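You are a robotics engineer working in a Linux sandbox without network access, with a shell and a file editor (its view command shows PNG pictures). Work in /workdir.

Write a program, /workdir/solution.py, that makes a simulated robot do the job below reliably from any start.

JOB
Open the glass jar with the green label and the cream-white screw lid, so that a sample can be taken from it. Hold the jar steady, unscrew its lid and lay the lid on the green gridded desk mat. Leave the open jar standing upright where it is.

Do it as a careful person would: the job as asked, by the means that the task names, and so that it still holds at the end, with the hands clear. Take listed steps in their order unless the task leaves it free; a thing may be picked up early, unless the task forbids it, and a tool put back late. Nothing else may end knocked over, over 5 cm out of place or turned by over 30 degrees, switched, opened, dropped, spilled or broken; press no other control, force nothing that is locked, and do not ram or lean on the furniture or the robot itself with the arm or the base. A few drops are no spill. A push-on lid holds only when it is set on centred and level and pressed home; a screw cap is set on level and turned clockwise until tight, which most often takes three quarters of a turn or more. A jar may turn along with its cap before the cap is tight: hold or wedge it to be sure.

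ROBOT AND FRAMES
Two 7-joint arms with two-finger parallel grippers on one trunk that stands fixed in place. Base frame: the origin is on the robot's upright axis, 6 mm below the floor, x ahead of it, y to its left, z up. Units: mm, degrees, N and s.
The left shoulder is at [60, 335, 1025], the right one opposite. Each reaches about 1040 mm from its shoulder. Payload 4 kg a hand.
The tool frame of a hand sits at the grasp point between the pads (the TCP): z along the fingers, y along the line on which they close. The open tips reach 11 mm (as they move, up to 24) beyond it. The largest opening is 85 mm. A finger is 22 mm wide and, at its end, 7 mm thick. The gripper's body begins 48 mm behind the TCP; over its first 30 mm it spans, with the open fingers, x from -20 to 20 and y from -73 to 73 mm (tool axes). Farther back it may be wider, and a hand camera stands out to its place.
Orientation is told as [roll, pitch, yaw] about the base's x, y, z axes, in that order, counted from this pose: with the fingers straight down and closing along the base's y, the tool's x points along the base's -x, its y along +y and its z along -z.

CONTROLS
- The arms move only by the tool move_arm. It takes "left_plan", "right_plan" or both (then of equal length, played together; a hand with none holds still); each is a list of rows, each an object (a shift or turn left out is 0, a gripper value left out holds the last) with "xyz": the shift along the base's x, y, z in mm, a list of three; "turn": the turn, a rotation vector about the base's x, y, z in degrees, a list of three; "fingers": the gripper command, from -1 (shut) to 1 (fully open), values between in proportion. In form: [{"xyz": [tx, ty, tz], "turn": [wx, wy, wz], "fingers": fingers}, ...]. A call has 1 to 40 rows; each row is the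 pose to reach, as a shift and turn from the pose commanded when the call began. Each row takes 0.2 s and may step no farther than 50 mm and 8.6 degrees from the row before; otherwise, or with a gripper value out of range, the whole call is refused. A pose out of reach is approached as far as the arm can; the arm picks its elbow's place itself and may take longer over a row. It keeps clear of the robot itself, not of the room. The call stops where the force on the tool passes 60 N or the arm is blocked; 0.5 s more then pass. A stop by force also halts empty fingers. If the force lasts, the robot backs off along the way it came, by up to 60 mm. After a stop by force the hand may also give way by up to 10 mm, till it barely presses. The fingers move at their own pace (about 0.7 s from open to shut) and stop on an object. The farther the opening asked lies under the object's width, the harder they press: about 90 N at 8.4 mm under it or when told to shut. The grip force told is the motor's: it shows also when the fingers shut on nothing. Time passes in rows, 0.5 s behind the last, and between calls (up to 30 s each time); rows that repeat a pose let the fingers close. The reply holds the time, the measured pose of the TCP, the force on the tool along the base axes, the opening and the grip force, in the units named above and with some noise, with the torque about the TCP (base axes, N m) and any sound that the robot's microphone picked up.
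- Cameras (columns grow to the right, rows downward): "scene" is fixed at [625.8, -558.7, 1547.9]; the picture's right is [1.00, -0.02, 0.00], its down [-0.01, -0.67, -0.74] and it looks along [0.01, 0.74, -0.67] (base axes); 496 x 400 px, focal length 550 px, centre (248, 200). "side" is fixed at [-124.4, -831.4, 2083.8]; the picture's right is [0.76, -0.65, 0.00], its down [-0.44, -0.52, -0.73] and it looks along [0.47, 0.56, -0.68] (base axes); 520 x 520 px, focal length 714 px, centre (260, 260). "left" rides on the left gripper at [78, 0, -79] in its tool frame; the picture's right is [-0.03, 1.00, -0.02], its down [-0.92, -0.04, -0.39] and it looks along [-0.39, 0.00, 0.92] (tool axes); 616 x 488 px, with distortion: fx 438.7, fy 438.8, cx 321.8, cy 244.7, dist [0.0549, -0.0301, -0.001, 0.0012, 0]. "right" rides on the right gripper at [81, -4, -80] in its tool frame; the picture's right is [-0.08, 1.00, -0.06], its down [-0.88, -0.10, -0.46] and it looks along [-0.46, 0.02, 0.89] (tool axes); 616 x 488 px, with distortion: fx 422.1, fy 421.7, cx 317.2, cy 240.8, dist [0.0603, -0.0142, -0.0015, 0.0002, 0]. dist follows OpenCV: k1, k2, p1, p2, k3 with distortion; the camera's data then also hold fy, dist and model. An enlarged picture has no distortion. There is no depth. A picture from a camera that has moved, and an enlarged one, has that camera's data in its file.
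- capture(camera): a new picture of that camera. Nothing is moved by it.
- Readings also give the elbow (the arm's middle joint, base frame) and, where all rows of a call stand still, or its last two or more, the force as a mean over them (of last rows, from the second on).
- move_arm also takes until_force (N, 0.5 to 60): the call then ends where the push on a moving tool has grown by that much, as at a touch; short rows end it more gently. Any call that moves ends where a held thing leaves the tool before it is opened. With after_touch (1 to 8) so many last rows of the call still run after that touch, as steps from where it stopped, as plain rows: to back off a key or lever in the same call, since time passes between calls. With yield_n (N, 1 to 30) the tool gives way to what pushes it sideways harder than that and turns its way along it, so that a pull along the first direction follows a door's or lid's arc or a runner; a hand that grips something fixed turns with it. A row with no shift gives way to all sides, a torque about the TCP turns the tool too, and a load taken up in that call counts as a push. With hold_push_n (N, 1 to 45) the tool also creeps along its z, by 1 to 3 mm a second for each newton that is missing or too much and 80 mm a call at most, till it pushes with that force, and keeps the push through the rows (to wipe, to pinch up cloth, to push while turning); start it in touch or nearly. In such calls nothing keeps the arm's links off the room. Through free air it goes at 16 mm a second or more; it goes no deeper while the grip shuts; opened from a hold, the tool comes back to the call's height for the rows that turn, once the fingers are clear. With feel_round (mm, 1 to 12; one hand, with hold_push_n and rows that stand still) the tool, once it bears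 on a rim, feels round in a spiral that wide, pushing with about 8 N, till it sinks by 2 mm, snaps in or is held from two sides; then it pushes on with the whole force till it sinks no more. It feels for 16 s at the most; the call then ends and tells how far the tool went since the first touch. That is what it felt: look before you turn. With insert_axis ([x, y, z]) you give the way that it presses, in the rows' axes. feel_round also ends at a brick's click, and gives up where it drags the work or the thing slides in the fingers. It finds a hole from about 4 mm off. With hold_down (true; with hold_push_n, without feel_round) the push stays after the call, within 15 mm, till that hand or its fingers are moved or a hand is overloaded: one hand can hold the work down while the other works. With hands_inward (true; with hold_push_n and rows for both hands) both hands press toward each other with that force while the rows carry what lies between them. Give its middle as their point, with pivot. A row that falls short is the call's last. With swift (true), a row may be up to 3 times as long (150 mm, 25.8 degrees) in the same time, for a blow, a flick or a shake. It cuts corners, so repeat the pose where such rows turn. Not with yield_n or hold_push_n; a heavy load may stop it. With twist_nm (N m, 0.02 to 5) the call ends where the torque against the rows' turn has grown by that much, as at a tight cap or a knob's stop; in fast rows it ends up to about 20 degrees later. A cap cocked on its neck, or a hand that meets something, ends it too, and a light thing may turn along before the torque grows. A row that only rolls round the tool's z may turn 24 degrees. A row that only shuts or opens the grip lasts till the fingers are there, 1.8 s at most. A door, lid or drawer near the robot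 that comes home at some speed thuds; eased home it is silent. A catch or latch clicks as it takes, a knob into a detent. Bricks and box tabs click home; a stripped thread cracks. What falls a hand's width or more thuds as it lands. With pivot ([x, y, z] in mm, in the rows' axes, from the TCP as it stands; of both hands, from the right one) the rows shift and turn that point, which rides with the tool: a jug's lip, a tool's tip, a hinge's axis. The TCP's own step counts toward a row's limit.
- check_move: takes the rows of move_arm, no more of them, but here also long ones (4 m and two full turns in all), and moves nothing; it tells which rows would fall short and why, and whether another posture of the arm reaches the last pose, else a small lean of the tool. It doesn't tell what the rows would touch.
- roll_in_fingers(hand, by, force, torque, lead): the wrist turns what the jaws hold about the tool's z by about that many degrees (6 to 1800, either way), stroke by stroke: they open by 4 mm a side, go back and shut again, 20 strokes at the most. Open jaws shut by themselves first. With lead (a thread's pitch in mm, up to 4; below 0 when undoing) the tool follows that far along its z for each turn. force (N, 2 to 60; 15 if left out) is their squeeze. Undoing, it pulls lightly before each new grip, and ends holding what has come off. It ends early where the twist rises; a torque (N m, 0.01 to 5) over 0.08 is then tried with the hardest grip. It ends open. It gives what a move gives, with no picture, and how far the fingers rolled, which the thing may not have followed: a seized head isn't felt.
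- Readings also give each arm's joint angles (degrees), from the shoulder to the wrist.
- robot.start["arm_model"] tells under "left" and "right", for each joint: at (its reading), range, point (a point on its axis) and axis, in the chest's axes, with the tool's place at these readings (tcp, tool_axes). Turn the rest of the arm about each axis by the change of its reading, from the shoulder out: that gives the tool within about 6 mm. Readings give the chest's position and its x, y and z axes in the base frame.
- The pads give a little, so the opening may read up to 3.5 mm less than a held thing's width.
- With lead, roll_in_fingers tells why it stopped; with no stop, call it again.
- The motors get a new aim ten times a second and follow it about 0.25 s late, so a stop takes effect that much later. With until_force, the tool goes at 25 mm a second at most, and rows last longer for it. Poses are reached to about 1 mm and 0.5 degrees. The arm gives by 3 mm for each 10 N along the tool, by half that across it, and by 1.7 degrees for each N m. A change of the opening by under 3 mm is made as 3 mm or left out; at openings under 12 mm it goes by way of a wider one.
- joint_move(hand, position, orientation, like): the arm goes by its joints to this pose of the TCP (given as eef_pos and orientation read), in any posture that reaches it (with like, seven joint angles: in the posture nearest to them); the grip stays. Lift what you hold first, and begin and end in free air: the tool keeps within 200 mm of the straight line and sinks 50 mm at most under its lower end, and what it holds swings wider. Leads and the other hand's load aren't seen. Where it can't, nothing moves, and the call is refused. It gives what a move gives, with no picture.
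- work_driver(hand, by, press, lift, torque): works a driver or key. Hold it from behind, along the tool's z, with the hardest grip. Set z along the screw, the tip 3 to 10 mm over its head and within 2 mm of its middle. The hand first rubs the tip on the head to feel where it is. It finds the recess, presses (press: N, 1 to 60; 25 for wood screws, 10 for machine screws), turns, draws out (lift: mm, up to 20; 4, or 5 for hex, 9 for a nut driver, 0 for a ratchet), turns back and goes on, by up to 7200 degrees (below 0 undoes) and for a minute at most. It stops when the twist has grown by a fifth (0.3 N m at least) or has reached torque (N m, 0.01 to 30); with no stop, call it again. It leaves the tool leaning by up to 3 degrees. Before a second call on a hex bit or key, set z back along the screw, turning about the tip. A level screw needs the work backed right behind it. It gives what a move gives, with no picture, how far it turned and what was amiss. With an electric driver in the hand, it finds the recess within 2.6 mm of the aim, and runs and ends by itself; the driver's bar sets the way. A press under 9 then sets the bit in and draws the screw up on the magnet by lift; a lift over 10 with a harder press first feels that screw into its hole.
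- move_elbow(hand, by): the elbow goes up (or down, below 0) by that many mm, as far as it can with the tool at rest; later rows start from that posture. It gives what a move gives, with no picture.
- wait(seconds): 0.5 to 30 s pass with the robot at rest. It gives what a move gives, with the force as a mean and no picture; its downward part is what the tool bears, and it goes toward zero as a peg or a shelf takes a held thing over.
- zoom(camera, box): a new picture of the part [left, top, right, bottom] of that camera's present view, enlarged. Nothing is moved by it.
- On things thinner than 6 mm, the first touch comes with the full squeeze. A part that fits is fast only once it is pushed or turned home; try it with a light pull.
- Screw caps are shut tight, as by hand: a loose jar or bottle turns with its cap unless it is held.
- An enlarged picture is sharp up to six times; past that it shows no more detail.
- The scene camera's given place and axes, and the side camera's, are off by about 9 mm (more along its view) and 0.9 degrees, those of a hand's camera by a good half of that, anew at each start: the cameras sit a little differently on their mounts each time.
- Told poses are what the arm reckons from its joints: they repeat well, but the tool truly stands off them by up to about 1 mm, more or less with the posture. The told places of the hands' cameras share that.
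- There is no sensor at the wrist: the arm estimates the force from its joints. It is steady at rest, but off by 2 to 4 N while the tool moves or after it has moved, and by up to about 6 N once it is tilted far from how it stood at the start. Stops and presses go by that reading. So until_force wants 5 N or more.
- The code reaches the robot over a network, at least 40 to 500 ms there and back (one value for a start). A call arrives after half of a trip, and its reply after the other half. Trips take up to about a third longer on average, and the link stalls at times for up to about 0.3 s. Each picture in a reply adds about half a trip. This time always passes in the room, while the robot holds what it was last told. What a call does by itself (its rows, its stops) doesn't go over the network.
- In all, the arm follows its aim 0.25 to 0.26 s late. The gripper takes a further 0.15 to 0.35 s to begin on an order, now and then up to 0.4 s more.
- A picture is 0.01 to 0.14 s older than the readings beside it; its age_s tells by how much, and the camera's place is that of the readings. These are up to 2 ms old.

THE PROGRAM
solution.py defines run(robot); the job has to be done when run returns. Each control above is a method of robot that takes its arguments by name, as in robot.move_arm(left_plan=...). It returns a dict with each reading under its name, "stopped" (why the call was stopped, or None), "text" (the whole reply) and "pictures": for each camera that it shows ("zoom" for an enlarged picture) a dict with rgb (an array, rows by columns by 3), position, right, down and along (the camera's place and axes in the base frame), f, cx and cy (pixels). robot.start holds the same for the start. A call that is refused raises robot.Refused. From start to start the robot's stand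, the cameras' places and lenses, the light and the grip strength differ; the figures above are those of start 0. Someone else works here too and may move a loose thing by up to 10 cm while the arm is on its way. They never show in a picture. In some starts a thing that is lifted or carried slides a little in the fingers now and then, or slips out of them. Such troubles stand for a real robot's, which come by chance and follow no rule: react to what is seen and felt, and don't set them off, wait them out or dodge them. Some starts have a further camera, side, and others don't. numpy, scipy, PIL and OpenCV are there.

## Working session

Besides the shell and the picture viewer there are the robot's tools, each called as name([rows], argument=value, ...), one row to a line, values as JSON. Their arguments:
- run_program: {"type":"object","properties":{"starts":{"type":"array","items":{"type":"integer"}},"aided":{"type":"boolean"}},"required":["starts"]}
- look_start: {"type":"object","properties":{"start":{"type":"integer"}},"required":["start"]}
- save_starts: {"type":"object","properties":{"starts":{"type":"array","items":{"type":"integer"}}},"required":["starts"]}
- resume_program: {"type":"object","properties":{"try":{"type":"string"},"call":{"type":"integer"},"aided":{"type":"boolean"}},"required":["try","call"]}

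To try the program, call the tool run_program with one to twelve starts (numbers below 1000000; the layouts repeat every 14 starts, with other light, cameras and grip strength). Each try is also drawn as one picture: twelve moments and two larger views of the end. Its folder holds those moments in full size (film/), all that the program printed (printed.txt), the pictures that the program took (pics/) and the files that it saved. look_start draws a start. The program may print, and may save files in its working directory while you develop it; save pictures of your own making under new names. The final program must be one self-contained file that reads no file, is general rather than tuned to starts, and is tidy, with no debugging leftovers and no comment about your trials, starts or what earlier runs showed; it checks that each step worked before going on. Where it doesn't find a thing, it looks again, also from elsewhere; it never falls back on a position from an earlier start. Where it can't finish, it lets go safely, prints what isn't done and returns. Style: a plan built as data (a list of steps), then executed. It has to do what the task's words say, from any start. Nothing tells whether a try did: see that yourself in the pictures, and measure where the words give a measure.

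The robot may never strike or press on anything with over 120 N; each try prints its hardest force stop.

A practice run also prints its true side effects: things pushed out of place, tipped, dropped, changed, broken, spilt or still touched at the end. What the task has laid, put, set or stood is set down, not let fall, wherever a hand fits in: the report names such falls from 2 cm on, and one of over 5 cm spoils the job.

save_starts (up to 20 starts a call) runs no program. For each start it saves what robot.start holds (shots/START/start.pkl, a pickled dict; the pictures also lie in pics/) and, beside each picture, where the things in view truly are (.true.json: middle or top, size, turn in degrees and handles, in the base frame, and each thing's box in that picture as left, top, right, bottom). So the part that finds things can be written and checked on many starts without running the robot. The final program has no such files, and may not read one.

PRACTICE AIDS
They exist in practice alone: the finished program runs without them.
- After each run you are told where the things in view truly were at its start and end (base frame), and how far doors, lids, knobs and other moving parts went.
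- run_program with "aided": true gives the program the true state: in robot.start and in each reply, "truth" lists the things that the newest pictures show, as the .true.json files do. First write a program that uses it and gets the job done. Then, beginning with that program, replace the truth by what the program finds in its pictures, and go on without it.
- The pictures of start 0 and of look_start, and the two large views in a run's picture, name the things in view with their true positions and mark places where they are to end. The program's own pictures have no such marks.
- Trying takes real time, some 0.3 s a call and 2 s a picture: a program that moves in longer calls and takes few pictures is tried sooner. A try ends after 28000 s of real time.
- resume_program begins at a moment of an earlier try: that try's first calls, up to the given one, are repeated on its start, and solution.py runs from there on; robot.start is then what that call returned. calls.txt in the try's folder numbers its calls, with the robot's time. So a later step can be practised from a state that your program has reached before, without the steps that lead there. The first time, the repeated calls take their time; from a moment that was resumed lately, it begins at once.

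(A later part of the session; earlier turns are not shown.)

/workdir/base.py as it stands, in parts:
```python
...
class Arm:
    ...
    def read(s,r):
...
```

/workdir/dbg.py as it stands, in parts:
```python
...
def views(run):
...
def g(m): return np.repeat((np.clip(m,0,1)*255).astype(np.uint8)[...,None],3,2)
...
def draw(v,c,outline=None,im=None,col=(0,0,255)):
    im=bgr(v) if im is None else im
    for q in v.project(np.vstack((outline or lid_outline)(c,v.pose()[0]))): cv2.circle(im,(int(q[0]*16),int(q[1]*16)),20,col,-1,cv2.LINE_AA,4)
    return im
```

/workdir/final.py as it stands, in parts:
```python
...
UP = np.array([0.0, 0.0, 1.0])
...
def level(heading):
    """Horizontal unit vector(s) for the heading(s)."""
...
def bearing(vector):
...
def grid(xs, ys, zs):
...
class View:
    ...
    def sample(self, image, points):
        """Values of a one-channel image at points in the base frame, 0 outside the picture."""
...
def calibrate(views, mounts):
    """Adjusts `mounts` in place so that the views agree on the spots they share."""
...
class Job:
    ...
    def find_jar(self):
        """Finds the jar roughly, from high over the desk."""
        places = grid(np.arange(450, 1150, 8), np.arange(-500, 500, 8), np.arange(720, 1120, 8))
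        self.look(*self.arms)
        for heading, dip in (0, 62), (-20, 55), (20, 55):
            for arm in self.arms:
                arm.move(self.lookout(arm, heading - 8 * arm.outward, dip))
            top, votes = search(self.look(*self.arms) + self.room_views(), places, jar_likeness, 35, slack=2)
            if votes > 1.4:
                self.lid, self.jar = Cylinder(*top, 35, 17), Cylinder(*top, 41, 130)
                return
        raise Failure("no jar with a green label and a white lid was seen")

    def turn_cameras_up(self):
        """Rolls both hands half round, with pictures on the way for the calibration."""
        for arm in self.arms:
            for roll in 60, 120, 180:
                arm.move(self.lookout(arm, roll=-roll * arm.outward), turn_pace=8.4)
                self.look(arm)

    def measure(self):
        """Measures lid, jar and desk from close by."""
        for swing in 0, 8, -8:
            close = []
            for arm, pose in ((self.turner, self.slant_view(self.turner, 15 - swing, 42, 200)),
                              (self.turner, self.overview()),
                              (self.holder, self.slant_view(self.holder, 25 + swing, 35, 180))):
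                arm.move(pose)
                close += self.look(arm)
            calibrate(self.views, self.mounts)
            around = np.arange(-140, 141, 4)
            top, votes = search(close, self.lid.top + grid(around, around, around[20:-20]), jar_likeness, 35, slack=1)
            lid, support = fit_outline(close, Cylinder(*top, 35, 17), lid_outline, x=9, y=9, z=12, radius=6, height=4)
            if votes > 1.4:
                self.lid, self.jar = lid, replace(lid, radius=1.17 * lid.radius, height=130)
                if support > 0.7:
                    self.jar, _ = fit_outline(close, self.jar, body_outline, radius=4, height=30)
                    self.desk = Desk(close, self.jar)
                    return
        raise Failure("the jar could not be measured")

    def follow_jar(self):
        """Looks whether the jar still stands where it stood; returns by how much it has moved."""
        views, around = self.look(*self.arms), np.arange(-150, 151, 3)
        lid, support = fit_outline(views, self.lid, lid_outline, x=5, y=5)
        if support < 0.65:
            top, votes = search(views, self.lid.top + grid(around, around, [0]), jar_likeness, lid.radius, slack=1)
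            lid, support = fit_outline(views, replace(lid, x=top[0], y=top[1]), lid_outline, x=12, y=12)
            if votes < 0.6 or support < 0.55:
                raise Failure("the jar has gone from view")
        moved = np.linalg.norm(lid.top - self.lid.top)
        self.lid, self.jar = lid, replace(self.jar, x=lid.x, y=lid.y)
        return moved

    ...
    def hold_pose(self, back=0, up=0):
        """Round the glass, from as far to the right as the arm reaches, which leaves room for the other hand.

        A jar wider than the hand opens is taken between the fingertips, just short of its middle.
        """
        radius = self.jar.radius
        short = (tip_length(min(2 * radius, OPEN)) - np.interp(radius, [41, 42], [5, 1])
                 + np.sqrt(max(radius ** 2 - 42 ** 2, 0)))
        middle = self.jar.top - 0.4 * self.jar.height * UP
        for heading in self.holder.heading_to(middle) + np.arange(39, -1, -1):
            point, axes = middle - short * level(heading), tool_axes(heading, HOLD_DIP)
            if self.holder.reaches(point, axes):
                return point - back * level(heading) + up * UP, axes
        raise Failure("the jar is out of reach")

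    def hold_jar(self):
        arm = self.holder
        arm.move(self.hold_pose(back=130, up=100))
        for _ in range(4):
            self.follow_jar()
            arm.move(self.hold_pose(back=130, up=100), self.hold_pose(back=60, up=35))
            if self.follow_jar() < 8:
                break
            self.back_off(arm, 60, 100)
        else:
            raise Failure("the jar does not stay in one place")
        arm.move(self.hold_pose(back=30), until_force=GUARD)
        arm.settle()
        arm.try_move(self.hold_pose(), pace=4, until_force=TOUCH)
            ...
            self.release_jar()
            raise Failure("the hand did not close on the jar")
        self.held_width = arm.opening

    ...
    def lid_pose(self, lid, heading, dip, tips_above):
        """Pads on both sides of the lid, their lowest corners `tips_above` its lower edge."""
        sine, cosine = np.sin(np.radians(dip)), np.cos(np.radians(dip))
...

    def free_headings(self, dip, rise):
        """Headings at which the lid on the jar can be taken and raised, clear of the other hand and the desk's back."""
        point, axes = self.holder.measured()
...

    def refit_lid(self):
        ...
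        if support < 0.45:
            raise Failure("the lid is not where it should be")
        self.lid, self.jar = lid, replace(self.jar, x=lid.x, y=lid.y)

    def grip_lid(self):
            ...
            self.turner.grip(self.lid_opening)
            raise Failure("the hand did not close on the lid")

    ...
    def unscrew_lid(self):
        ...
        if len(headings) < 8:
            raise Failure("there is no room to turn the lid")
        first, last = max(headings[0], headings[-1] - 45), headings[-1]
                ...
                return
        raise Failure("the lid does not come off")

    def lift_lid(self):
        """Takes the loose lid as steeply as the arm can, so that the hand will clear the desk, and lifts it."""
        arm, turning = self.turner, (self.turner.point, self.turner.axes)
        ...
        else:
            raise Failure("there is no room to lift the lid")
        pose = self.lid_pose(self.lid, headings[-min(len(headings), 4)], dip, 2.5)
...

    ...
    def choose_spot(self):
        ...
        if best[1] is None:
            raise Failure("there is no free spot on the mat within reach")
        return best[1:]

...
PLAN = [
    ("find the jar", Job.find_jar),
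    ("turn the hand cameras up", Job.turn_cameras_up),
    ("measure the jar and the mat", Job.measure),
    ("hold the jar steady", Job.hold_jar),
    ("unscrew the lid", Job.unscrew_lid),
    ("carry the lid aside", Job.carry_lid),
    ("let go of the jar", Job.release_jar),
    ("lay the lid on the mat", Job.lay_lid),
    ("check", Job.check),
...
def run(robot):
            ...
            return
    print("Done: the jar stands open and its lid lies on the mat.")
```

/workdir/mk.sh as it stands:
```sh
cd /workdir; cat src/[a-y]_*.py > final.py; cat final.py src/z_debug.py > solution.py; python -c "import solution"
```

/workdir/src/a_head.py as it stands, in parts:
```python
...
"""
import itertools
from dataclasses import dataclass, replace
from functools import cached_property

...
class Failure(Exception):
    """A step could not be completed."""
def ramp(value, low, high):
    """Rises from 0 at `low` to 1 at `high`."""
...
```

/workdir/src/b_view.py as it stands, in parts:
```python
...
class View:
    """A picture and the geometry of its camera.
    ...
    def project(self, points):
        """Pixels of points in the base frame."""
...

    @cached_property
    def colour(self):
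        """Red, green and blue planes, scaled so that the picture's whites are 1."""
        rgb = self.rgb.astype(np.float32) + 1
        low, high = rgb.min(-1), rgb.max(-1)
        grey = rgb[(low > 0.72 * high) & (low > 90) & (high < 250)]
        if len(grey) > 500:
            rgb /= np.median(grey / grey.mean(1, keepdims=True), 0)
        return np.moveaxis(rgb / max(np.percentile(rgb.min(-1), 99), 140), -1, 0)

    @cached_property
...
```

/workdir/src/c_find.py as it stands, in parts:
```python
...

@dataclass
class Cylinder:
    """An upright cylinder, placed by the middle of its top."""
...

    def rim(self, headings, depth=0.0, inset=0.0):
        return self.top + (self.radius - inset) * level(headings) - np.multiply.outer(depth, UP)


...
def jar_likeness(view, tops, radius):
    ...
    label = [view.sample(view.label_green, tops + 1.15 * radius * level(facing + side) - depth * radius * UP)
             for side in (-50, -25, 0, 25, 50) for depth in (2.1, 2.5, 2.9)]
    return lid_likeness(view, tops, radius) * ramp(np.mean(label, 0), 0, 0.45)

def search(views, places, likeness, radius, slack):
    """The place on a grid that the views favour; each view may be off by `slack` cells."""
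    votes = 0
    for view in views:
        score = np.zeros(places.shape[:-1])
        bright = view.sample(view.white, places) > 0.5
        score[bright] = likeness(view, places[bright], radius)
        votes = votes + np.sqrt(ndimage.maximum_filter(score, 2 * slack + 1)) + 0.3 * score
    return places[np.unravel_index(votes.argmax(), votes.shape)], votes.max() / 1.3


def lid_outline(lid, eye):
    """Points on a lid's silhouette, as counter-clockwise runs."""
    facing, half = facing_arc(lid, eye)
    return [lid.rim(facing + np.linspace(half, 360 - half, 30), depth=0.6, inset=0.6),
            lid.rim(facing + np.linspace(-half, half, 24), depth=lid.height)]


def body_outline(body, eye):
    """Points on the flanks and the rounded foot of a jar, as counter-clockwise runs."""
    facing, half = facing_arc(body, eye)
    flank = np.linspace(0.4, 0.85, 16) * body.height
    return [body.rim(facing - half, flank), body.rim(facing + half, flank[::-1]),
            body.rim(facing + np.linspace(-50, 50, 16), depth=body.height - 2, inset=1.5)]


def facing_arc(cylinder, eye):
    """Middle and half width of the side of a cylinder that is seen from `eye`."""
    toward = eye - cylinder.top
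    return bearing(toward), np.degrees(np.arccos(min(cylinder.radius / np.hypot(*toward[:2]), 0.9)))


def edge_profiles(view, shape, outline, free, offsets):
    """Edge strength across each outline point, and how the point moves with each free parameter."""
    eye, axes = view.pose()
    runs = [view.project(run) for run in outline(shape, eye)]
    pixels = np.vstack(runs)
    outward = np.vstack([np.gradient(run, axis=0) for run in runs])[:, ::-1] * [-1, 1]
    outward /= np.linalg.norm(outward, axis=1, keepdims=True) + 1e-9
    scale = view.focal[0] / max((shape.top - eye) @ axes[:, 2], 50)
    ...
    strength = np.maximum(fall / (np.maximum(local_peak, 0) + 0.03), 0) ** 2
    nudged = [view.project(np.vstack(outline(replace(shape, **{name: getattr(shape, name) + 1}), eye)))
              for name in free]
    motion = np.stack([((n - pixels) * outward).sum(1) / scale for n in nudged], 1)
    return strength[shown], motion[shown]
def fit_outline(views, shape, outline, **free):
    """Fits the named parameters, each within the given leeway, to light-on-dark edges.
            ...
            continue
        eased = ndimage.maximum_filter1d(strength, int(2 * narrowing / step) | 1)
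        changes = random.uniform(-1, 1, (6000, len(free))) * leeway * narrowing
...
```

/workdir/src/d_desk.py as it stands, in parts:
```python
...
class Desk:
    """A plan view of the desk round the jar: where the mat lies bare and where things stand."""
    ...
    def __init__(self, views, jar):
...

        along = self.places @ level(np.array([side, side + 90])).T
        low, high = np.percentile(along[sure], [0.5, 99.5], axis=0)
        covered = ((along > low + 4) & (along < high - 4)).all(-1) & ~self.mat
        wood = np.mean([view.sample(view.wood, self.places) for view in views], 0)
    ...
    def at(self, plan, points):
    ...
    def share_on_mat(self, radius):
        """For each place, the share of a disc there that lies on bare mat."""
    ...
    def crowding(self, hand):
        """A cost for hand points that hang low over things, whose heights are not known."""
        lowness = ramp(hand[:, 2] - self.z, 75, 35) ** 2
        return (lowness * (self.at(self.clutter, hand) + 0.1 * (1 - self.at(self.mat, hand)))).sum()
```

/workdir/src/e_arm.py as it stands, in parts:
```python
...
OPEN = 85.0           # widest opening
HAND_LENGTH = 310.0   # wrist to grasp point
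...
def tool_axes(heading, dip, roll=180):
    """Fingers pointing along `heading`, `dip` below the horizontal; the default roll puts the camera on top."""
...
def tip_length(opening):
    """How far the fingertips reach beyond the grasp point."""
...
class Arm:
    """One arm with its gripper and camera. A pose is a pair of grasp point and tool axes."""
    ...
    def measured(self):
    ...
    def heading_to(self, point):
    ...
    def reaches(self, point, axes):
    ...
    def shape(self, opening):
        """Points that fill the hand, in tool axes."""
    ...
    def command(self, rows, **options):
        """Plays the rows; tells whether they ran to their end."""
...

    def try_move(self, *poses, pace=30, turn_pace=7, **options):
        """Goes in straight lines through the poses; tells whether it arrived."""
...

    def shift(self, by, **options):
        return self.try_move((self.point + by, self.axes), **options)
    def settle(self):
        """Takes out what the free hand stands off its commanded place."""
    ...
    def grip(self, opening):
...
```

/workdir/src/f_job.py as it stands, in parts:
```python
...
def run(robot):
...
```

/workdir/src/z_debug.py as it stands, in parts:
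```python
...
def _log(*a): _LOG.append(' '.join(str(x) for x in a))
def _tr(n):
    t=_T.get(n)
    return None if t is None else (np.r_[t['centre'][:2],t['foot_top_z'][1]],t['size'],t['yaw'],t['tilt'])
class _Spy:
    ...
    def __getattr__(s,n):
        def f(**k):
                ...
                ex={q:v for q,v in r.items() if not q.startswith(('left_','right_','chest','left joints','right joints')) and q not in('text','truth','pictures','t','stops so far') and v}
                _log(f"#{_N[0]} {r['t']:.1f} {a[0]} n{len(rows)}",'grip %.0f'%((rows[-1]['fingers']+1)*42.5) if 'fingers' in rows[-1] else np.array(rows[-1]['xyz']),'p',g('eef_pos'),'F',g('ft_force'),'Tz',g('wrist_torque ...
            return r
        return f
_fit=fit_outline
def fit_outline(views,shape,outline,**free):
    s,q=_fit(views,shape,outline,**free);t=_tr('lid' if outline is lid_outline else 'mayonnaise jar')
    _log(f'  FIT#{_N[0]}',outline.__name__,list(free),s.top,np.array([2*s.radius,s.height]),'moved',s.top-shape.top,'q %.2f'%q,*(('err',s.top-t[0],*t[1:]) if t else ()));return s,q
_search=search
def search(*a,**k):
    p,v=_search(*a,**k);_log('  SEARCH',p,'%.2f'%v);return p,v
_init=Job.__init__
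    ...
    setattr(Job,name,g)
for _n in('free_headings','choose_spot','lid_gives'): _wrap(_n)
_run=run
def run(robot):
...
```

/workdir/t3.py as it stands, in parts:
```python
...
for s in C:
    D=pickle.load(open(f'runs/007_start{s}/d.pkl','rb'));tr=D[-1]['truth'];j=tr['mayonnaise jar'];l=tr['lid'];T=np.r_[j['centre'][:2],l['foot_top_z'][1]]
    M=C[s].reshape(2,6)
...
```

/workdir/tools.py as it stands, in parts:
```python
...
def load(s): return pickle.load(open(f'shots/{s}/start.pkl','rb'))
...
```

View /workdir/pics/m.png

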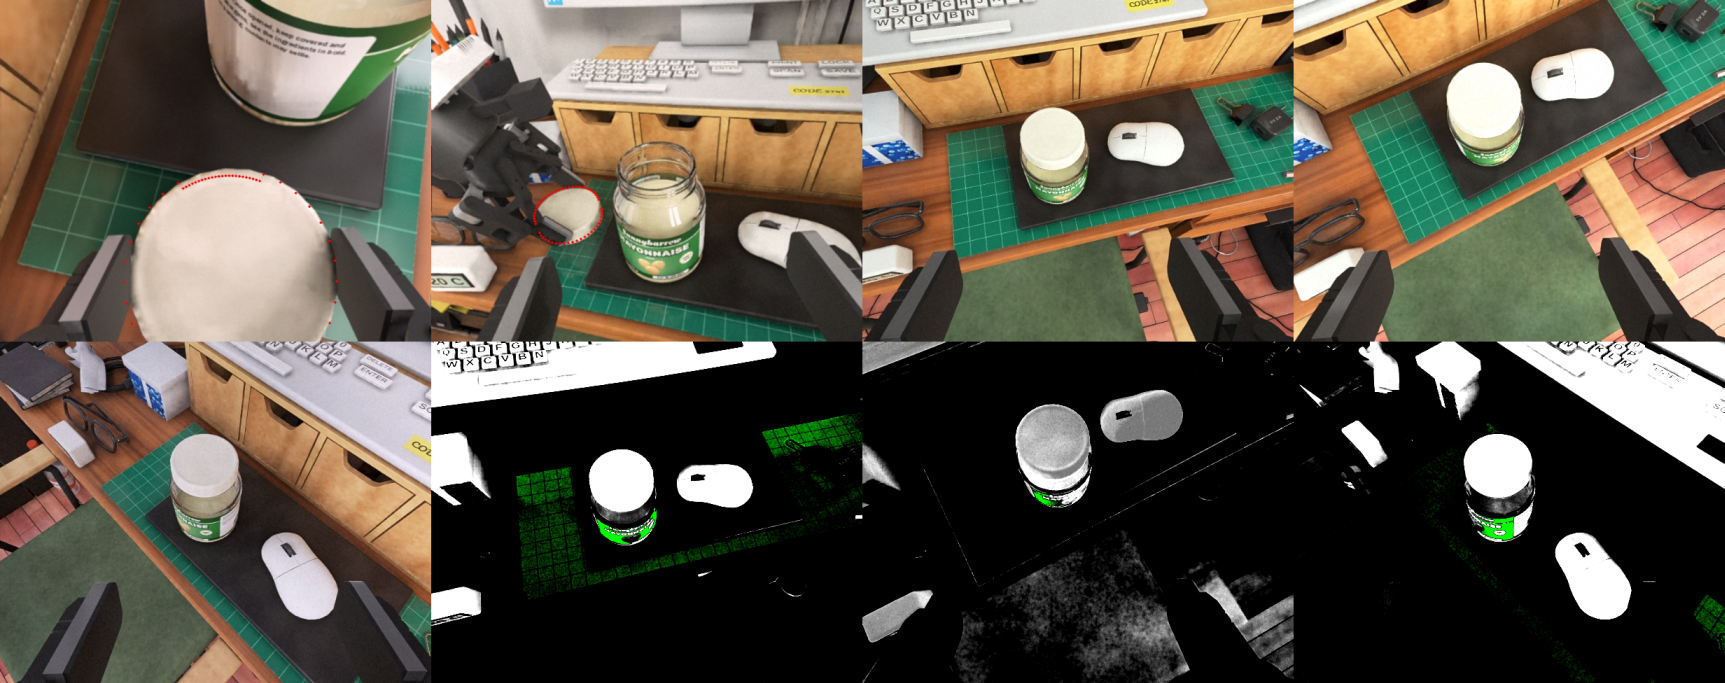

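```bash
cd /workdir; python - <<'E'
s=open('src/b_view.py').read()
a=s.index("        rgb = self.rgb.astype(np.float32) + 1");b=s.index("    @cached_property\n    def white")
s=s[:a]+'''        rgb = self.rgb.astype(np.float32) + 1
        palest = rgb[rgb.min(-1) >= np.percentile(rgb.min(-1), 97)]
        white = np.median(palest, 0)
        tint = np.clip(white / white.mean(), 0.88, 1.12)
        return np.moveaxis(rgb / tint / max(white.mean(), 140), -1, 0)

'''+s[b:]
open('src/b_view.py','w').write(s)
s=open('src/c_find.py').read()
s=s.replace('''    def rim(self, headings, depth=0.0, inset=0.0):
        return self.top + (self.radius - inset) * level(headings) - np.multiply.outer(depth, UP)
''','''    def rim(self, headings, down, inset):
        """Points `inset` inside the wall, the share `down` of the way from top to foot."""
        return self.top + (self.radius - inset) * level(headings) - np.multiply.outer(down * self.height, UP)
''')
s=s.replace("(2.1, 2.5, 2.9)","(1.9, 2.3, 2.7)")
a=s.index("def lid_outline");b=s.index("def edge_profiles")
s=s[:a]+'''def lid_outline(lid, eye):
    """A lid's silhouette with its rounded edges, as counter-clockwise runs of rim points."""
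    facing, half = facing_arc(lid, eye)
    runs = [(facing + np.arange(half, 360 - half, 6), 0.08, 0.3), (facing + np.arange(-half, half, 6), 0.95, 0)]
    return [run for run in runs if len(run[0]) > 2]


def body_outline(body, eye):
    """The flanks and the rounded foot of a jar, as counter-clockwise runs of rim points."""
    facing, half = facing_arc(body, eye)
    flank = np.linspace(0.4, 0.85, 16)
    return [(facing - half, flank, -0.6), (facing + half, flank[::-1], -0.6),
            (facing + np.linspace(-50, 50, 16), 0.97, 1.2)]


def facing_arc(cylinder, eye):
    """Middle and half width of the side of a cylinder that is seen from `eye`."""
    toward = eye - cylinder.top
    return bearing(toward), np.degrees(np.arccos(cylinder.radius / max(np.hypot(*toward[:2]), cylinder.radius)))


'''+s[b:]
s=s.replace('''    runs = [view.project(run) for run in outline(shape, eye)]
    pixels = np.vstack(runs)
    outward = np.vstack([np.gradient(run, axis=0) for run in runs])[:, ::-1] * [-1, 1]
''','''
    def trace(cylinder):
        return [view.project(cylinder.rim(*run)) for run in outline(shape, eye)]

    pixels = np.vstack(trace(shape))
    outward = np.vstack([np.gradient(run, axis=0) for run in trace(shape)])[:, ::-1] * [-1, 1]
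''')
s=s.replace('''    nudged = [view.project(np.vstack(outline(replace(shape, **{name: getattr(shape, name) + 1}), eye)))
              for name in free]
''','''    nudged = [np.vstack(trace(replace(shape, **{name: getattr(shape, name) + 1}))) for name in free]
''')
s=s.replace("eased = ndimage.maximum_filter1d(strength, int(2 * narrowing / step) | 1)","eased = ndimage.maximum_filter1d(strength, int(0.2 * leeway.max() * narrowing / step) | 1)")
open('src/c_find.py','w').write(s)
E
sh mk.sh; cat > t2.py <<'E'
from dbg import *
C=pickle.load(open('cal.pkl','rb'));sets=[]
for s in C:
    D=pickle.load(open(f'runs/007_start{s}/d.pkl','rb'));tr=D[-1]['truth'];j=tr['mayonnaise jar'];l=tr['lid'];T=np.r_[j['centre'][:2],l['foot_top_z'][1]]
    M=C[s].reshape(2,6)
    V={d['side'][0]+d['tag']:View(d['pic'],M[int(d['side']=='right')],d['axes']) for d in D}
    sets.append((s,[V[k] for k in('lv1','lv2','rv1')],T,j,l))
for r in('008_start0','008_start5'):
    V,tr,M=views(r);j=tr['mayonnaise jar'];sets.append((r[4:],V[10:13],np.r_[j['centre'][:2],j['foot_top_z'][1]+3.3],j,tr['lid']))
rg=np.random.default_rng(1)
def full(W,p):
    lid,q=fit_outline(W,Cylinder(*p,35,17),lid_outline,x=20,y=20,z=28,radius=4)
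    return fit_outline(W,lid,lid_outline,x=5,y=5,z=7,radius=3,height=3)
for s,W,T,j,l in sets:
    r=np.arange(-120,121,4)
    p,v=search(W,T+grid(r,r,np.arange(-60,61,4)),jar_likeness,35,1);print(s,'near',p-T,round(v,2),end=' ')
    lid,q=full(W,p)
    print('lid',lid.top-T,np.array([2*lid.radius-l['size'][0],lid.height-l['size'][2]]),round(q,2),end=' ')
    b,q=fit_outline(W,replace(lid,radius=lid.radius*1.17,height=130),body_outline,radius=5,height=30)
    print('body',np.array([2*b.radius-j['size'][0],b.z-b.height-j['foot_top_z'][0]]),round(q,2),end=' ')
    print(np.array([np.linalg.norm(full(W,T+rg.uniform(-1,1,3)*[22,22,30])[0].top-lid.top) for k in range(6)]))
E
python t2.py
```

```text
20 near [  4.   4. -12.] 2.61 lid [ 0.  -0.6  1.3] [-1.1  0.3] 0.92 body [-0.2 -0.2] 1.0 [12.3  0.5  0.4  0.6 12.2  0.2]
21 near [ -4.   0. -16.] 2.74 lid [-1.2  0.2  0.8] [-1.2 -0.3] 0.96 body [0.1 0.3] 0.99 [0.6 0.5 0.3 0.2 0.2 0.5]
24 near [ 0. -8. -4.] 2.75 lid [ 0.  -0.2  0.9] [-0.4 -0.1] 0.94 body [ 0.3 -0.3] 0.99 [0.1 0.3 0.2 0.2 0.2 0.2]
26 near [-8. -4.  0.] 2.91 lid [-1.4 -0.9  0.9] [-0.7 -0.2] 0.97 body [ 0.3 -0.5] 0.97 [0.4 0.7 0.2 1.1 0.4 0.7]
29 near [  8.   0. -16.] 2.63 lid [1.1 0.6 0.8] [-0.6 -0. ] 0.97 body [0.3 0.5] 1.0 [0.8 0.1 0.1 0.1 0.3 0.3]
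30 near [-4.  0. -8.] 2.92 lid [-2.1 -2.   1.2] [-1.1  0.1] 0.99 body [0.2 1.3] 0.97 [0.2 0.3 0.7 0.2 0.1 0.3]
31 near [  0.  -4. -12.] 2.73 lid [-0.3 -0.2  0.6] [-1.6  1.3] 0.95 body [ 0.6 -1.9] 0.99 [0.4 0.2 0.5 0.4 0.2 0.3]
32 near [ -4.  -4. -16.] 2.67 lid [-1.   0.4 -0.9] [-1.2  0.1] 0.8 body [ 1.7 -1. ] 1.0 [1.3 0.1 0.1 0.4 1.5 0.8]
start0 near [  0.  -8. -16.] 2.72 lid [ 0.6  0.2 -1. ] [ 0.1 -0.3] 0.93 body [ 0.5 -2.7] 0.99 [0.4 0.4 0.3 0.2 0.6 0.2]
start5 near [ 16.   4. -40.] 2.78 lid [0.2 0.5 0.4] [-1.3  1.9] 0.99 body [ 0.4 -1.9] 0.99 [0.6 0.6 0.2 0.2 0.4 0.3]
```

```bash
cd /workdir; python - <<'E'
s=open('src/c_find.py').read()
s=s.replace("0.08, 0.3), (facing + np.arange(-half, half, 6), 0.95, 0)]","0.06, 0.6), (facing + np.arange(-half, half, 6), 0.96, 0.2)]")
a=s.index("def search");b=s.index("def lid_outline")
s=s[:a]+'''def search(views, places, likeness, radius, slack):
    """Places on a grid that the views favour, best first, with their votes (at most 1 a view).

    Each view may be off by `slack` cells.
    """
    votes = 0
    for view in views:
        score = np.zeros(places.shape[:-1])
        bright = view.sample(view.white, places) > 0.5
        score[bright] = likeness(view, places[bright], radius)
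        votes = votes + 0.75 * np.sqrt(ndimage.maximum_filter(score, 2 * slack + 1)) + 0.25 * score
    while True:
        best = places[np.unravel_index(votes.argmax(), votes.shape)]
        yield best, votes.max()
        votes[np.linalg.norm(places - best, axis=-1) < 1.3 * radius] = 0


'''+s[b:]
s=s.rstrip('\n')+'''


def measure_lid(views, near):
    """Place and size of the lid whose top is roughly at `near`, and the support for them."""
    fits = []
    for rise in 0, 15, 30:
        rough = Cylinder(*near + rise * UP, USUAL_LID_RADIUS, USUAL_LID_HEIGHT)
        lid, _ = fit_outline(views, rough, lid_outline, x=20, y=20, z=22, radius=4)
        fits.append(fit_outline(views, lid, lid_outline, x=5, y=5, z=7, radius=3, height=3))
    return max(fits, key=lambda fit: fit[1])

'''
s=s.replace("@dataclass\nclass Cylinder","USUAL_LID_RADIUS, USUAL_LID_HEIGHT, USUAL_JAR_HEIGHT = 35.0, 17.0, 130.0  # first guesses, measured later\n\n\n@dataclass\nclass Cylinder")
open('src/c_find.py','w').write(s)

s=open('src/d_desk.py').read()
s=s.replace("along = self.places @ level(np.array([side, side + 90])).T","along = self.places @ level(self.rightward + np.array([0, 90])).T")
s=s.replace("        covered = (","        self.far_edge = high[1]\n        covered = (")
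s=s.replace('''        return (lowness * (self.at(self.clutter, hand) + 0.1 * (1 - self.at(self.mat, hand)))).sum()
''','''        behind = ramp(hand @ level(self.rightward + 90) - self.far_edge, 0, 15)
        return (lowness * (self.at(self.clutter, hand) + 0.1 * (1 - self.at(self.mat, hand))) + behind).sum()
''')
s=s.replace("hang low over things, whose heights are not known.","hang low over things of unknown height, or reach behind the mat.")
open('src/d_desk.py','w').write(s)

s=open('src/e_arm.py').read()
a=s.index("    def try_move");b=s.index("    def shift")
s=s[:a]+'''    def path(self, poses, pace, turn_pace):
        """Straight lines through the poses, in steps no longer than the paces."""
        path = []
        for (start, start_axes), (end, end_axes) in zip([(self.point, self.axes), *poses], poses):
            turn = Rotation.from_matrix(end_axes @ start_axes.T).as_rotvec(degrees=True)
            count = int(max(np.linalg.norm(end - start) / pace, np.linalg.norm(turn) / turn_pace)) + 1
            path += [(start + t * (end - start), Rotation.from_rotvec(t * turn, degrees=True).as_matrix() @ start_axes)
                     for t in np.arange(1, count + 1) / count]
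        return path

    def try_move(self, *poses, pace=30, turn_pace=7, **options):
        """Goes through the poses; tells whether it arrived."""
        path = self.path(poses, pace, turn_pace)
        for first in range(0, len(path), 40):
            part = path[first:first + 40]
            rows = [{"xyz": (point - self.point).tolist(),
                     "turn": Rotation.from_matrix(axes @ self.axes.T).as_rotvec(degrees=True).tolist()}
                    for point, axes in part]
            if not self.command(rows, **options):
                return False
            self.point, self.axes = part[-1]
        return True

    def move(self, *poses, **options):
        if not self.try_move(*poses, **options) and np.linalg.norm(self.point - poses[-1][0]) > 3:
            raise Failure(f"the {self.side} hand could not get to its place")

    def travel(self, *poses, **options):
        """A longer move through free air, in legs, so that the elbow never swings out toward the furniture."""
        for leg in self.path(poses, 120, 12):
            self.move(leg, **options)
            self.raise_elbow()

    def raise_elbow(self):
        sideways = level(self.heading_to(self.point - HAND_LENGTH * self.axes[:, 2]) + 90 * self.outward)
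        if (self.readings[f"{self.side}_elbow"] - self.shoulder) @ sideways > 35:
            self.readings.update(self.robot.move_elbow(hand=self.side, by=150))

'''+s[b:]
open('src/e_arm.py','w').write(s)

s=open('src/z_debug.py').read()
s=s.replace('''    p,v=_search(*a,**k);_log('  SEARCH',p,'%.2f'%v);return p,v''','''    for p,v in _search(*a,**k): _log('  SEARCH',p,'%.2f'%v);yield p,v''')
s=s.replace("            return r\n        return f","""            if n=='move_elbow': a=k['hand'];_log(f'#{_N[0]} ELBOW',a,r[a+'_eef_pos'],'q',np.round(r[a+'_joint angles']).astype(int),'e',np.round(r[a+'_elbow']),r['stopped'] or '')
            return r
        return f""")
s=s.replace("round().astype(int),'|oF'","round().astype(int),'e',g('elbow').round().astype(int),'|oF'")
s=s.replace("_run=run","_fi=Failure.__init__\ndef _f(s,*a): _log('  FAILURE',*a);Exception.__init__(s,*a)\nFailure.__init__=_f\n_run=run")
s=s.replace("'choose_spot','lid_gives')","'choose_spot','lid_gives','touch_down')")
open('src/z_debug.py','w').write(s)
E
cat > src/f_job.py <<'E'

# ---------------------------------------------------------------- the job

HOLD_DIP = 12        # the holding hand comes in nearly level, which keeps its camera off the lid
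GUARD = 12           # push at which an approach is broken off
TOUCH = 6            # push that counts as a touch
LIFT = 24            # takes the lid clear of the jar's neck
THREAD_PITCH = 5.0   # rise of the lid in a turn, roughly


class Job:
    def __init__(self, robot):
        self.robot = robot
        self.mounts = np.zeros((2, 6))
        readings = dict(robot.start)
        self.turner = Arm(robot, "left", readings, self.mounts[0])
        self.holder = Arm(robot, "right", readings, self.mounts[1])
        self.arms = self.turner, self.holder
        self.clear_height = np.clip(max(arm.point[2] for arm in self.arms), 1100, 1180)
        self.views = []
        self.lid = self.jar = self.desk = None
        self.jar_width = None      # as gripped, while the jar is held
        self.lid_lifted = False    # the lid hangs in the turning hand

    # Looking

    def look(self, *arms):
        views = [arm.look() for arm in arms]
        self.views += views
        return views

    def lookout(self, arm, heading=0, dip=65, roll=0):
        return np.array([540, 150 * arm.outward, self.clear_height]), tool_axes(heading, dip, roll)

    def slant_view(self, arm, swing, dip, distance):
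        axes = tool_axes(arm.heading_to(self.jar.top) + swing, dip)
        return self.jar.top - distance * axes[:, 2], axes

    def survey(self, swing=0):
        """Pictures of the jar and its surroundings from both hands, which stay well clear of it."""
        heading = self.turner.heading_to(self.jar.top) + swing
        self.turner.travel((self.jar.top - 140 * level(heading) + 120 * UP, tool_axes(heading, 55)))
        self.holder.travel(self.slant_view(self.holder, 25 + swing, 35, 180))
        return self.look(*self.arms)

    def find_jar(self):
        """Finds the jar roughly, from high over the desk."""
        places = grid(np.arange(450, 1150, 8), np.arange(-500, 500, 8), np.arange(720, 1120, 8))
        self.look(*self.arms)
        for heading, dip in (0, 62), (-15, 55), (15, 55):
            for arm in self.arms:
                arm.move(self.lookout(arm, heading - 8 * arm.outward, dip))
            views = self.look(*self.arms) + [View(self.robot.capture(camera="scene")["pictures"]["scene"])]
            top, votes = next(search(views, places, jar_likeness, USUAL_LID_RADIUS, slack=2))
            if votes > 1.4:
                self.jar = Cylinder(*top + 10 * UP, USUAL_LID_RADIUS, USUAL_JAR_HEIGHT)
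                return
        raise Failure("no jar with a green label and a white lid was seen")

    def turn_cameras_up(self):
        """Rolls both hands half round, with pictures on the way for the calibration."""
        for arm in self.arms:
            for roll in 60, 120, 180:
                arm.move(self.lookout(arm, roll=-roll * arm.outward), turn_pace=8.4)
                self.look(arm)

    def measure(self):
        """Measures lid, jar and desk from close by."""
        around = np.arange(-140, 141, 4)
        for swing in 0, 10, 20:
            self.turner.move(self.slant_view(self.turner, 15 - swing, 42, 200))
            views = self.look(self.turner) + self.survey(swing)
            calibrate(self.views[-18:], self.mounts)
            places = self.jar.top + grid(around, around, around[20:-20])
            top, votes = next(search(views, places, jar_likeness, USUAL_LID_RADIUS, slack=1))
            lid, support = measure_lid(views, top)
            if votes > 1.4 and support > 0.72:
                rough = replace(lid, radius=1.17 * lid.radius, height=USUAL_JAR_HEIGHT)
                self.lid, self.jar = lid, fit_outline(views, rough, body_outline, radius=4, height=30)[0]
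                self.desk = Desk(views, self.jar)
                return
        raise Failure("the jar could not be measured")

    def follow_jar(self):
        """Looks whether the jar still stands where it stood; returns by how much it has moved."""
        views, around = self.look(*self.arms), np.arange(-150, 151, 3)
        lid, support = fit_outline(views, self.lid, lid_outline, x=5, y=5)
        if support < 0.65:
            top, votes = next(search(views, lid.top + grid(around, around, [0]), jar_likeness, lid.radius, slack=1))
            lid, support = fit_outline(views, replace(lid, x=top[0], y=top[1]), lid_outline, x=15, y=15)
            if votes < 0.6 or support < 0.6:
                raise Failure("the jar has gone from view")
        moved = np.linalg.norm(lid.top - self.lid.top)
        self.lid, self.jar = lid, replace(self.jar, x=lid.x, y=lid.y)
        return moved

    # Holding the jar

    def hold_pose(self, back=0, up=0):
        """Round the glass, from as far to the right as the arm reaches, which leaves room for the other hand.

        A jar wider than the hand opens is taken between the fingertips, just short of its middle.
        """
        radius = self.jar.radius
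        short = (tip_length(min(2 * radius, OPEN)) - np.interp(radius, [41, 42], [5, 1])
                 + np.sqrt(max(radius ** 2 - 42 ** 2, 0)))
        middle = self.jar.top - 0.4 * self.jar.height * UP
        for heading in self.holder.heading_to(middle) + np.arange(39, -1, -1):
            point, axes = middle - short * level(heading), tool_axes(heading, HOLD_DIP)
            if self.holder.reaches(point, axes):
                return point - back * level(heading) + up * UP, axes
        raise Failure("the jar is out of reach")

    def hold_jar(self):
        arm = self.holder
        arm.travel(self.hold_pose(back=130, up=100))
        self.follow_jar()
        arm.travel(self.hold_pose(back=130, up=100), self.hold_pose(back=60, up=35))
        if self.follow_jar() > 8:
            raise Failure("the jar has been moved")
        arm.move(self.hold_pose(back=30), until_force=GUARD)
        arm.settle()
        arm.try_move(self.hold_pose(), pace=4, until_force=TOUCH)
        arm.grip(0)
        self.jar_width = arm.opening
        if not -12 < arm.opening - 2 * self.jar.radius < 4:
            raise Failure("the hand did not close on the jar")

    def release_jar(self):
        arm = self.holder
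        if self.jar_width is not None:
            arm.grip(OPEN)
            self.jar_width = None
        if arm.point[2] < self.jar.z + 20:
            backward = -level(bearing(arm.axes[:, 2]))
            arm.move((arm.point + 30 * backward + 5 * UP, arm.axes),
                     (self.jar.top + 140 * backward + 60 * UP, arm.axes), pace=15)

    # Unscrewing

    @property
    def lid_opening(self):
        return min(2 * self.lid.radius + 11, OPEN)

    def holds_lid(self):
        return abs(self.turner.opening - 2 * self.lid.radius + 1) < 5

    def lid_pose(self, heading, dip, tips_above=0.0):
        """Pads on both sides of the lid, their lowest corners `tips_above` its lower edge."""
        sine, cosine = np.sin(np.radians(dip)), np.cos(np.radians(dip))
        height = tip_length(2 * self.lid.radius) * sine + 11 * cosine + tips_above - self.lid.height
        return self.lid.top + height * UP - 3 * level(heading), tool_axes(heading, dip)

    def free_headings(self, dip, rise):
        """Headings at which the lid on the jar can be taken and raised, clear of the other hand and the desk's back."""
        point, axes = self.holder.measured()
        other = cKDTree(point + self.holder.shape(self.holder.opening) @ axes.T)
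        hand, straight = self.turner.shape(self.lid_opening), self.turner.heading_to(self.lid.top)
        headings = []
        for heading in np.arange(max(self.desk.rightward - 3, straight - 35), straight + 25):
            point, axes = self.lid_pose(heading, dip)
            points = [point + height * UP for height in np.linspace(0, rise, 3)]
            if any(other.query(p + hand @ axes.T, distance_upper_bound=4)[0].min() < 4 for p in points):
                break
            if all(self.turner.reaches(p, axes) for p in points):
                headings.append(heading)
        return headings

    def refit_lid(self):
        """Measures the lid on the jar anew; tells whether it is there."""
        lid, support = fit_outline(self.look(*self.arms), self.lid, lid_outline, x=7, y=7, z=5)
        if support > 0.45:
            self.lid, self.jar = lid, replace(self.jar, x=lid.x, y=lid.y)
        return support > 0.45

    def grip_lid(self):
        self.turner.settle()
        self.turner.grip(0)
        if not self.holds_lid():
            raise Failure("the hand did not close on the lid")

    def lid_gives(self):
        """Pulls lightly on the lid: while it is on its thread, it holds the hand back."""
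        arm, pull = self.turner, 6
        before = arm.measured()[0][2]
        arm.shift(pull * UP, pace=3)
        followed = arm.measured()[0][2] - before
        arm.shift(-pull * UP, pace=3)
        return followed > 0.6 * pull

    def unscrew_lid(self):
        """Swings the hand round the lid's axis, stroke by stroke, until the lid can be lifted off."""
        arm = self.turner
        dip, headings = max(((dip, self.free_headings(dip, 12)) for dip in (25, 20)),
                            key=lambda option: min(len(option[1]), 35) + 0.2 * option[0])
        if len(headings) < 8:
            raise Failure("there is no room to turn the lid")
        first, last = max(headings[0], headings[-1] - 38), headings[-1]
        arm.travel((self.lid.top + 90 * UP - 50 * level(last), tool_axes(last, dip)), self.lid_pose(first, dip, 45))
        if not self.refit_lid():
            raise Failure("the lid is not where it should be")
        arm.grip(self.lid_opening)
        arm.move(self.lid_pose(first, dip, 30), self.lid_pose(first, dip), until_force=GUARD)
        for _ in range(int(900 / (last - first))):
            if self.holder.opening < self.jar_width - 4:
                raise Failure("the jar is slipping from the holding hand")
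            self.grip_lid()
            self.lid.z += THREAD_PITCH * (last - first) / 360
            arm.move(self.lid_pose(last, dip), turn_pace=4)
            gives = self.lid_gives()
            arm.grip(self.lid_opening)
            arm.move(self.lid_pose(first, dip))
            arm.raise_elbow()
            if gives and self.lift_lid():
                return
        raise Failure("the lid does not come off")

    def lift_lid(self):
        """Takes the loose lid as steeply as the arm can, so that the hand will clear the desk, and lifts it."""
        arm, turning = self.turner, (self.turner.point, self.turner.axes)
        self.refit_lid()
        for dip in range(60, 19, -2):
            headings = self.free_headings(dip, LIFT + 4)
            if len(headings) >= 3:
                break
        else:
            raise Failure("there is no room to lift the lid")
        pose = self.lid_pose(headings[-3], dip, 2.5)
        arm.move(pose, turn_pace=5)
        arm.raise_elbow()
        self.grip_lid()
        if arm.shift(LIFT * UP, pace=2, until_force=TOUCH + 2) or not self.holds_lid():
            self.lid.z += LIFT
            self.lid_lifted = self.holds_lid()
            return True
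        arm.move(pose, pace=3)
        arm.grip(self.lid_opening)
        arm.move(turning)
        return False

    # Laying the lid down

    def clears_jar(self, points):
        beside = points[points[:, 2] < self.jar.z + 8] - self.jar.top
        return (np.hypot(beside[:, 0], beside[:, 1]) > self.jar.radius + 5).all()

    def choose_spot(self):
        """The place and pose that put most of the held lid on bare mat, with the hand clear of things nearby."""
        arm, desk, lid = self.turner, self.desk, self.lid
        share = desk.share_on_mat(lid.radius) * (desk.room > lid.radius + 2.5)
        worth = share + 0.002 * np.minimum(desk.room - lid.radius, 10)
        peaks = (share > 0.52) & (worth > ndimage.maximum_filter(worth, 5) - 0.002)
        hand, best = arm.shape(self.lid_opening), (-np.inf, None, None)
        for heading in desk.rightward + np.arange(0, 70, 6):
            turn = Rotation.from_euler("z", heading - bearing(arm.axes[:, 2]), degrees=True).as_matrix()
            axes, offset = turn @ arm.axes, turn @ (arm.point - lid.top) + lid.height * UP
            for place, value in zip(desk.places[peaks], worth[peaks]):
                if value > best[0] and arm.reaches(place + offset, axes):
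                    points = place + offset + hand @ axes.T
                    value -= 0.002 * desk.crowding(points) + 0.0005 * abs(heading - arm.heading_to(place))
                    if value > best[0] and self.clears_jar(points):
                        best = value, place, (place + offset, axes)
        if best[1] is None:
            raise Failure("there is no free spot on the mat within reach")
        return best[1:]

    def touch_down(self, point, axes):
        """Lowers the held lid until it bears on something; returns how far above `point` that is."""
        if self.turner.try_move((point + 14 * UP, axes), pace=4, until_force=TOUCH):
            if self.turner.try_move((point - 12 * UP, axes), pace=1, until_force=TOUCH):
                raise Failure("the lid met nothing to lie on")
        return self.turner.point[2] - point[2]

    def lay_lid(self):
        arm, hover = self.turner, 30
        if not self.lid_lifted:
            self.fetch_lid()
        spot, (point, axes) = self.choose_spot()
        start = arm.point
        self.lid = replace(self.lid, x=spot[0], y=spot[1], z=spot[2] + self.lid.height + hover)
        arm.travel((np.r_[point[:2], start[2]], axes), pace=15, turn_pace=5)
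        arm.move((point + hover * UP, axes), until_force=GUARD)
        self.release_jar()
        arm.settle()

        # The lid may have slid along the pads on the way.
        forward = level(bearing(axes[:, 2]))
        seen, support = fit_outline(self.look(*self.arms), self.lid, lid_outline, x=10, y=10, z=8)
        if support > 0.7:
            slid = seen.top - self.lid.top
            point = point - (slid @ forward) * forward - slid[2] * UP

        # If it stops too high, its rim has caught on the edge of what lies next to the spot.
        for back in 0, 3, 6, 1:
            if not self.holds_lid():
                raise Failure("the lid has slipped from the hand")
            gap = self.touch_down(point - back * forward, axes)
            if gap < 5:
                break
        if gap > 15 or not self.holds_lid():
            raise Failure("the lid could not be set down")
        self.let_go_of_lid()
        self.find_lid()
        on_mat = self.desk.at(self.desk.share_on_mat(self.lid.radius), self.lid.top[None])[0]
        if on_mat < 0.5 or self.lid.z - self.lid.height > self.desk.z + 5:
            raise Failure("the lid does not lie flat on the mat")

    def let_go_of_lid(self):
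        arm = self.turner
        if arm.opening < self.lid_opening - 3:
            arm.grip(self.lid_opening)
        self.lid_lifted = False
        if arm.point[2] < self.jar.z + 45:
            arm.shift((self.jar.z + 50 - arm.point[2]) * UP, pace=12)

    def find_lid(self):
        """Finds the lid lying on the desk, or fallen back onto the jar."""
        around, resting = np.arange(-300, 301, 4), self.desk.z + self.lid.height
        places = grid(self.jar.x + around, self.jar.y + around, [resting - 6, resting + 4, self.jar.z])
        for swing in 0, 15, 30:
            views = self.survey(swing)
            for top, votes in itertools.islice(search(views, places, lid_likeness, self.lid.radius, slack=0), 8):
                rough = Cylinder(*top, self.lid.radius, self.lid.height)
                lid, support = fit_outline(views, rough, lid_outline, x=16, y=16, z=12)
                if votes > 0.5 and support > 0.7:
                    self.lid = lid
                    return
        raise Failure("the lid is nowhere to be seen")

    def fetch_lid(self):
        """Picks the lid up from where it lies."""
        arm = self.turner
        self.withdraw()
        self.find_lid()
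        hand, options = arm.shape(self.lid_opening), []
        for dip, heading in itertools.product(range(70, 39, -5), self.desk.rightward + np.arange(0, 130, 6)):
            point, axes = self.lid_pose(heading, dip, 2.5)
            above, points = np.r_[point[:2], self.jar.z + 45], point + hand @ axes.T
            if arm.reaches(point, axes) and arm.reaches(above, axes) and self.clears_jar(points[points[:, 2] < self.jar.z - 15]):
                cost = self.desk.crowding(points) + abs(dip - 58) + 0.2 * abs(heading - arm.heading_to(point))
                options.append((cost, point, above, axes))
        if not options:
            raise Failure("the lid lies out of reach")
        _, point, above, axes = min(options, key=lambda option: option[0])
        arm.travel((above, axes))
        arm.move((point, axes), until_force=GUARD)
        self.grip_lid()
        self.lid_lifted = True
        self.lid.z += above[2] - arm.point[2]
        arm.move((above, axes), pace=15)

    def check_jar(self):
        """The jar stands upright where it stood."""
        for swing in 0, 15:
            if fit_outline(self.survey(swing), self.jar, body_outline, x=12, y=12)[1] > 0.7:
                return
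        raise Failure("the jar is not seen standing in its place")

    # Ways out

    def withdraw(self):
        """Lets go of lid and jar; a lid that hangs in the hand is first lowered onto what is under it."""
        if self.desk is None:
            return
        if self.lid_lifted and self.holds_lid():
            self.turner.shift((self.desk.z + 10 - self.turner.point[2]) * UP, pace=2, until_force=TOUCH)
        self.let_go_of_lid()
        self.release_jar()


@dataclass
class Step:
    name: str
    action: Callable[[Job], None]
    retry_from: str = ""   # the step to take up again if this one fails


PLAN = [
    Step("find the jar", Job.find_jar),
    Step("turn the hand cameras up", Job.turn_cameras_up),
    Step("measure jar and mat", Job.measure, retry_from="measure jar and mat"),
    Step("hold the jar steady", Job.hold_jar, retry_from="measure jar and mat"),
    Step("unscrew the lid", Job.unscrew_lid, retry_from="measure jar and mat"),
    Step("lay the lid on the mat", Job.lay_lid, retry_from="lay the lid on the mat"),
    Step("see that the jar stands in its place", Job.check_jar),
]


def run(robot):
    job, names = Job(robot), [step.name for step in PLAN]
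    number, retries = 0, 6
    while number < len(PLAN):
        step = PLAN[number]
        try:
            step.action(job)
            number += 1
        except (Failure, robot.Refused) as trouble:
            print(f"Could not {step.name}: {trouble}.")
            with suppress(Failure, robot.Refused):
                job.withdraw()
            if not (step.retry_from and retries):
                print(f"Not done: {'; '.join(names[number:])}.")
                return
            number, retries = names.index(step.retry_from), retries - 1
    print("Done: the jar stands open and its lid lies on the mat.")
E
python - <<'E'
s=open('/workdir/src/a_head.py').read()
s=s.replace("import itertools\n","import itertools\nfrom contextlib import suppress\n").replace("cached_property\n","cached_property\nfrom typing import Callable\n")
open('/workdir/src/a_head.py','w').write(s)
s=open('/workdir/dbg.py').read()
s=s.replace("v.project(np.vstack((outline or lid_outline)(c,v.pose()[0])))","v.project(np.vstack([c.rim(*r) for r in (outline or lid_outline)(c,v.pose()[0])]))")
open('/workdir/dbg.py','w').write(s)
E
sh mk.sh
```

```text
(no output)
```

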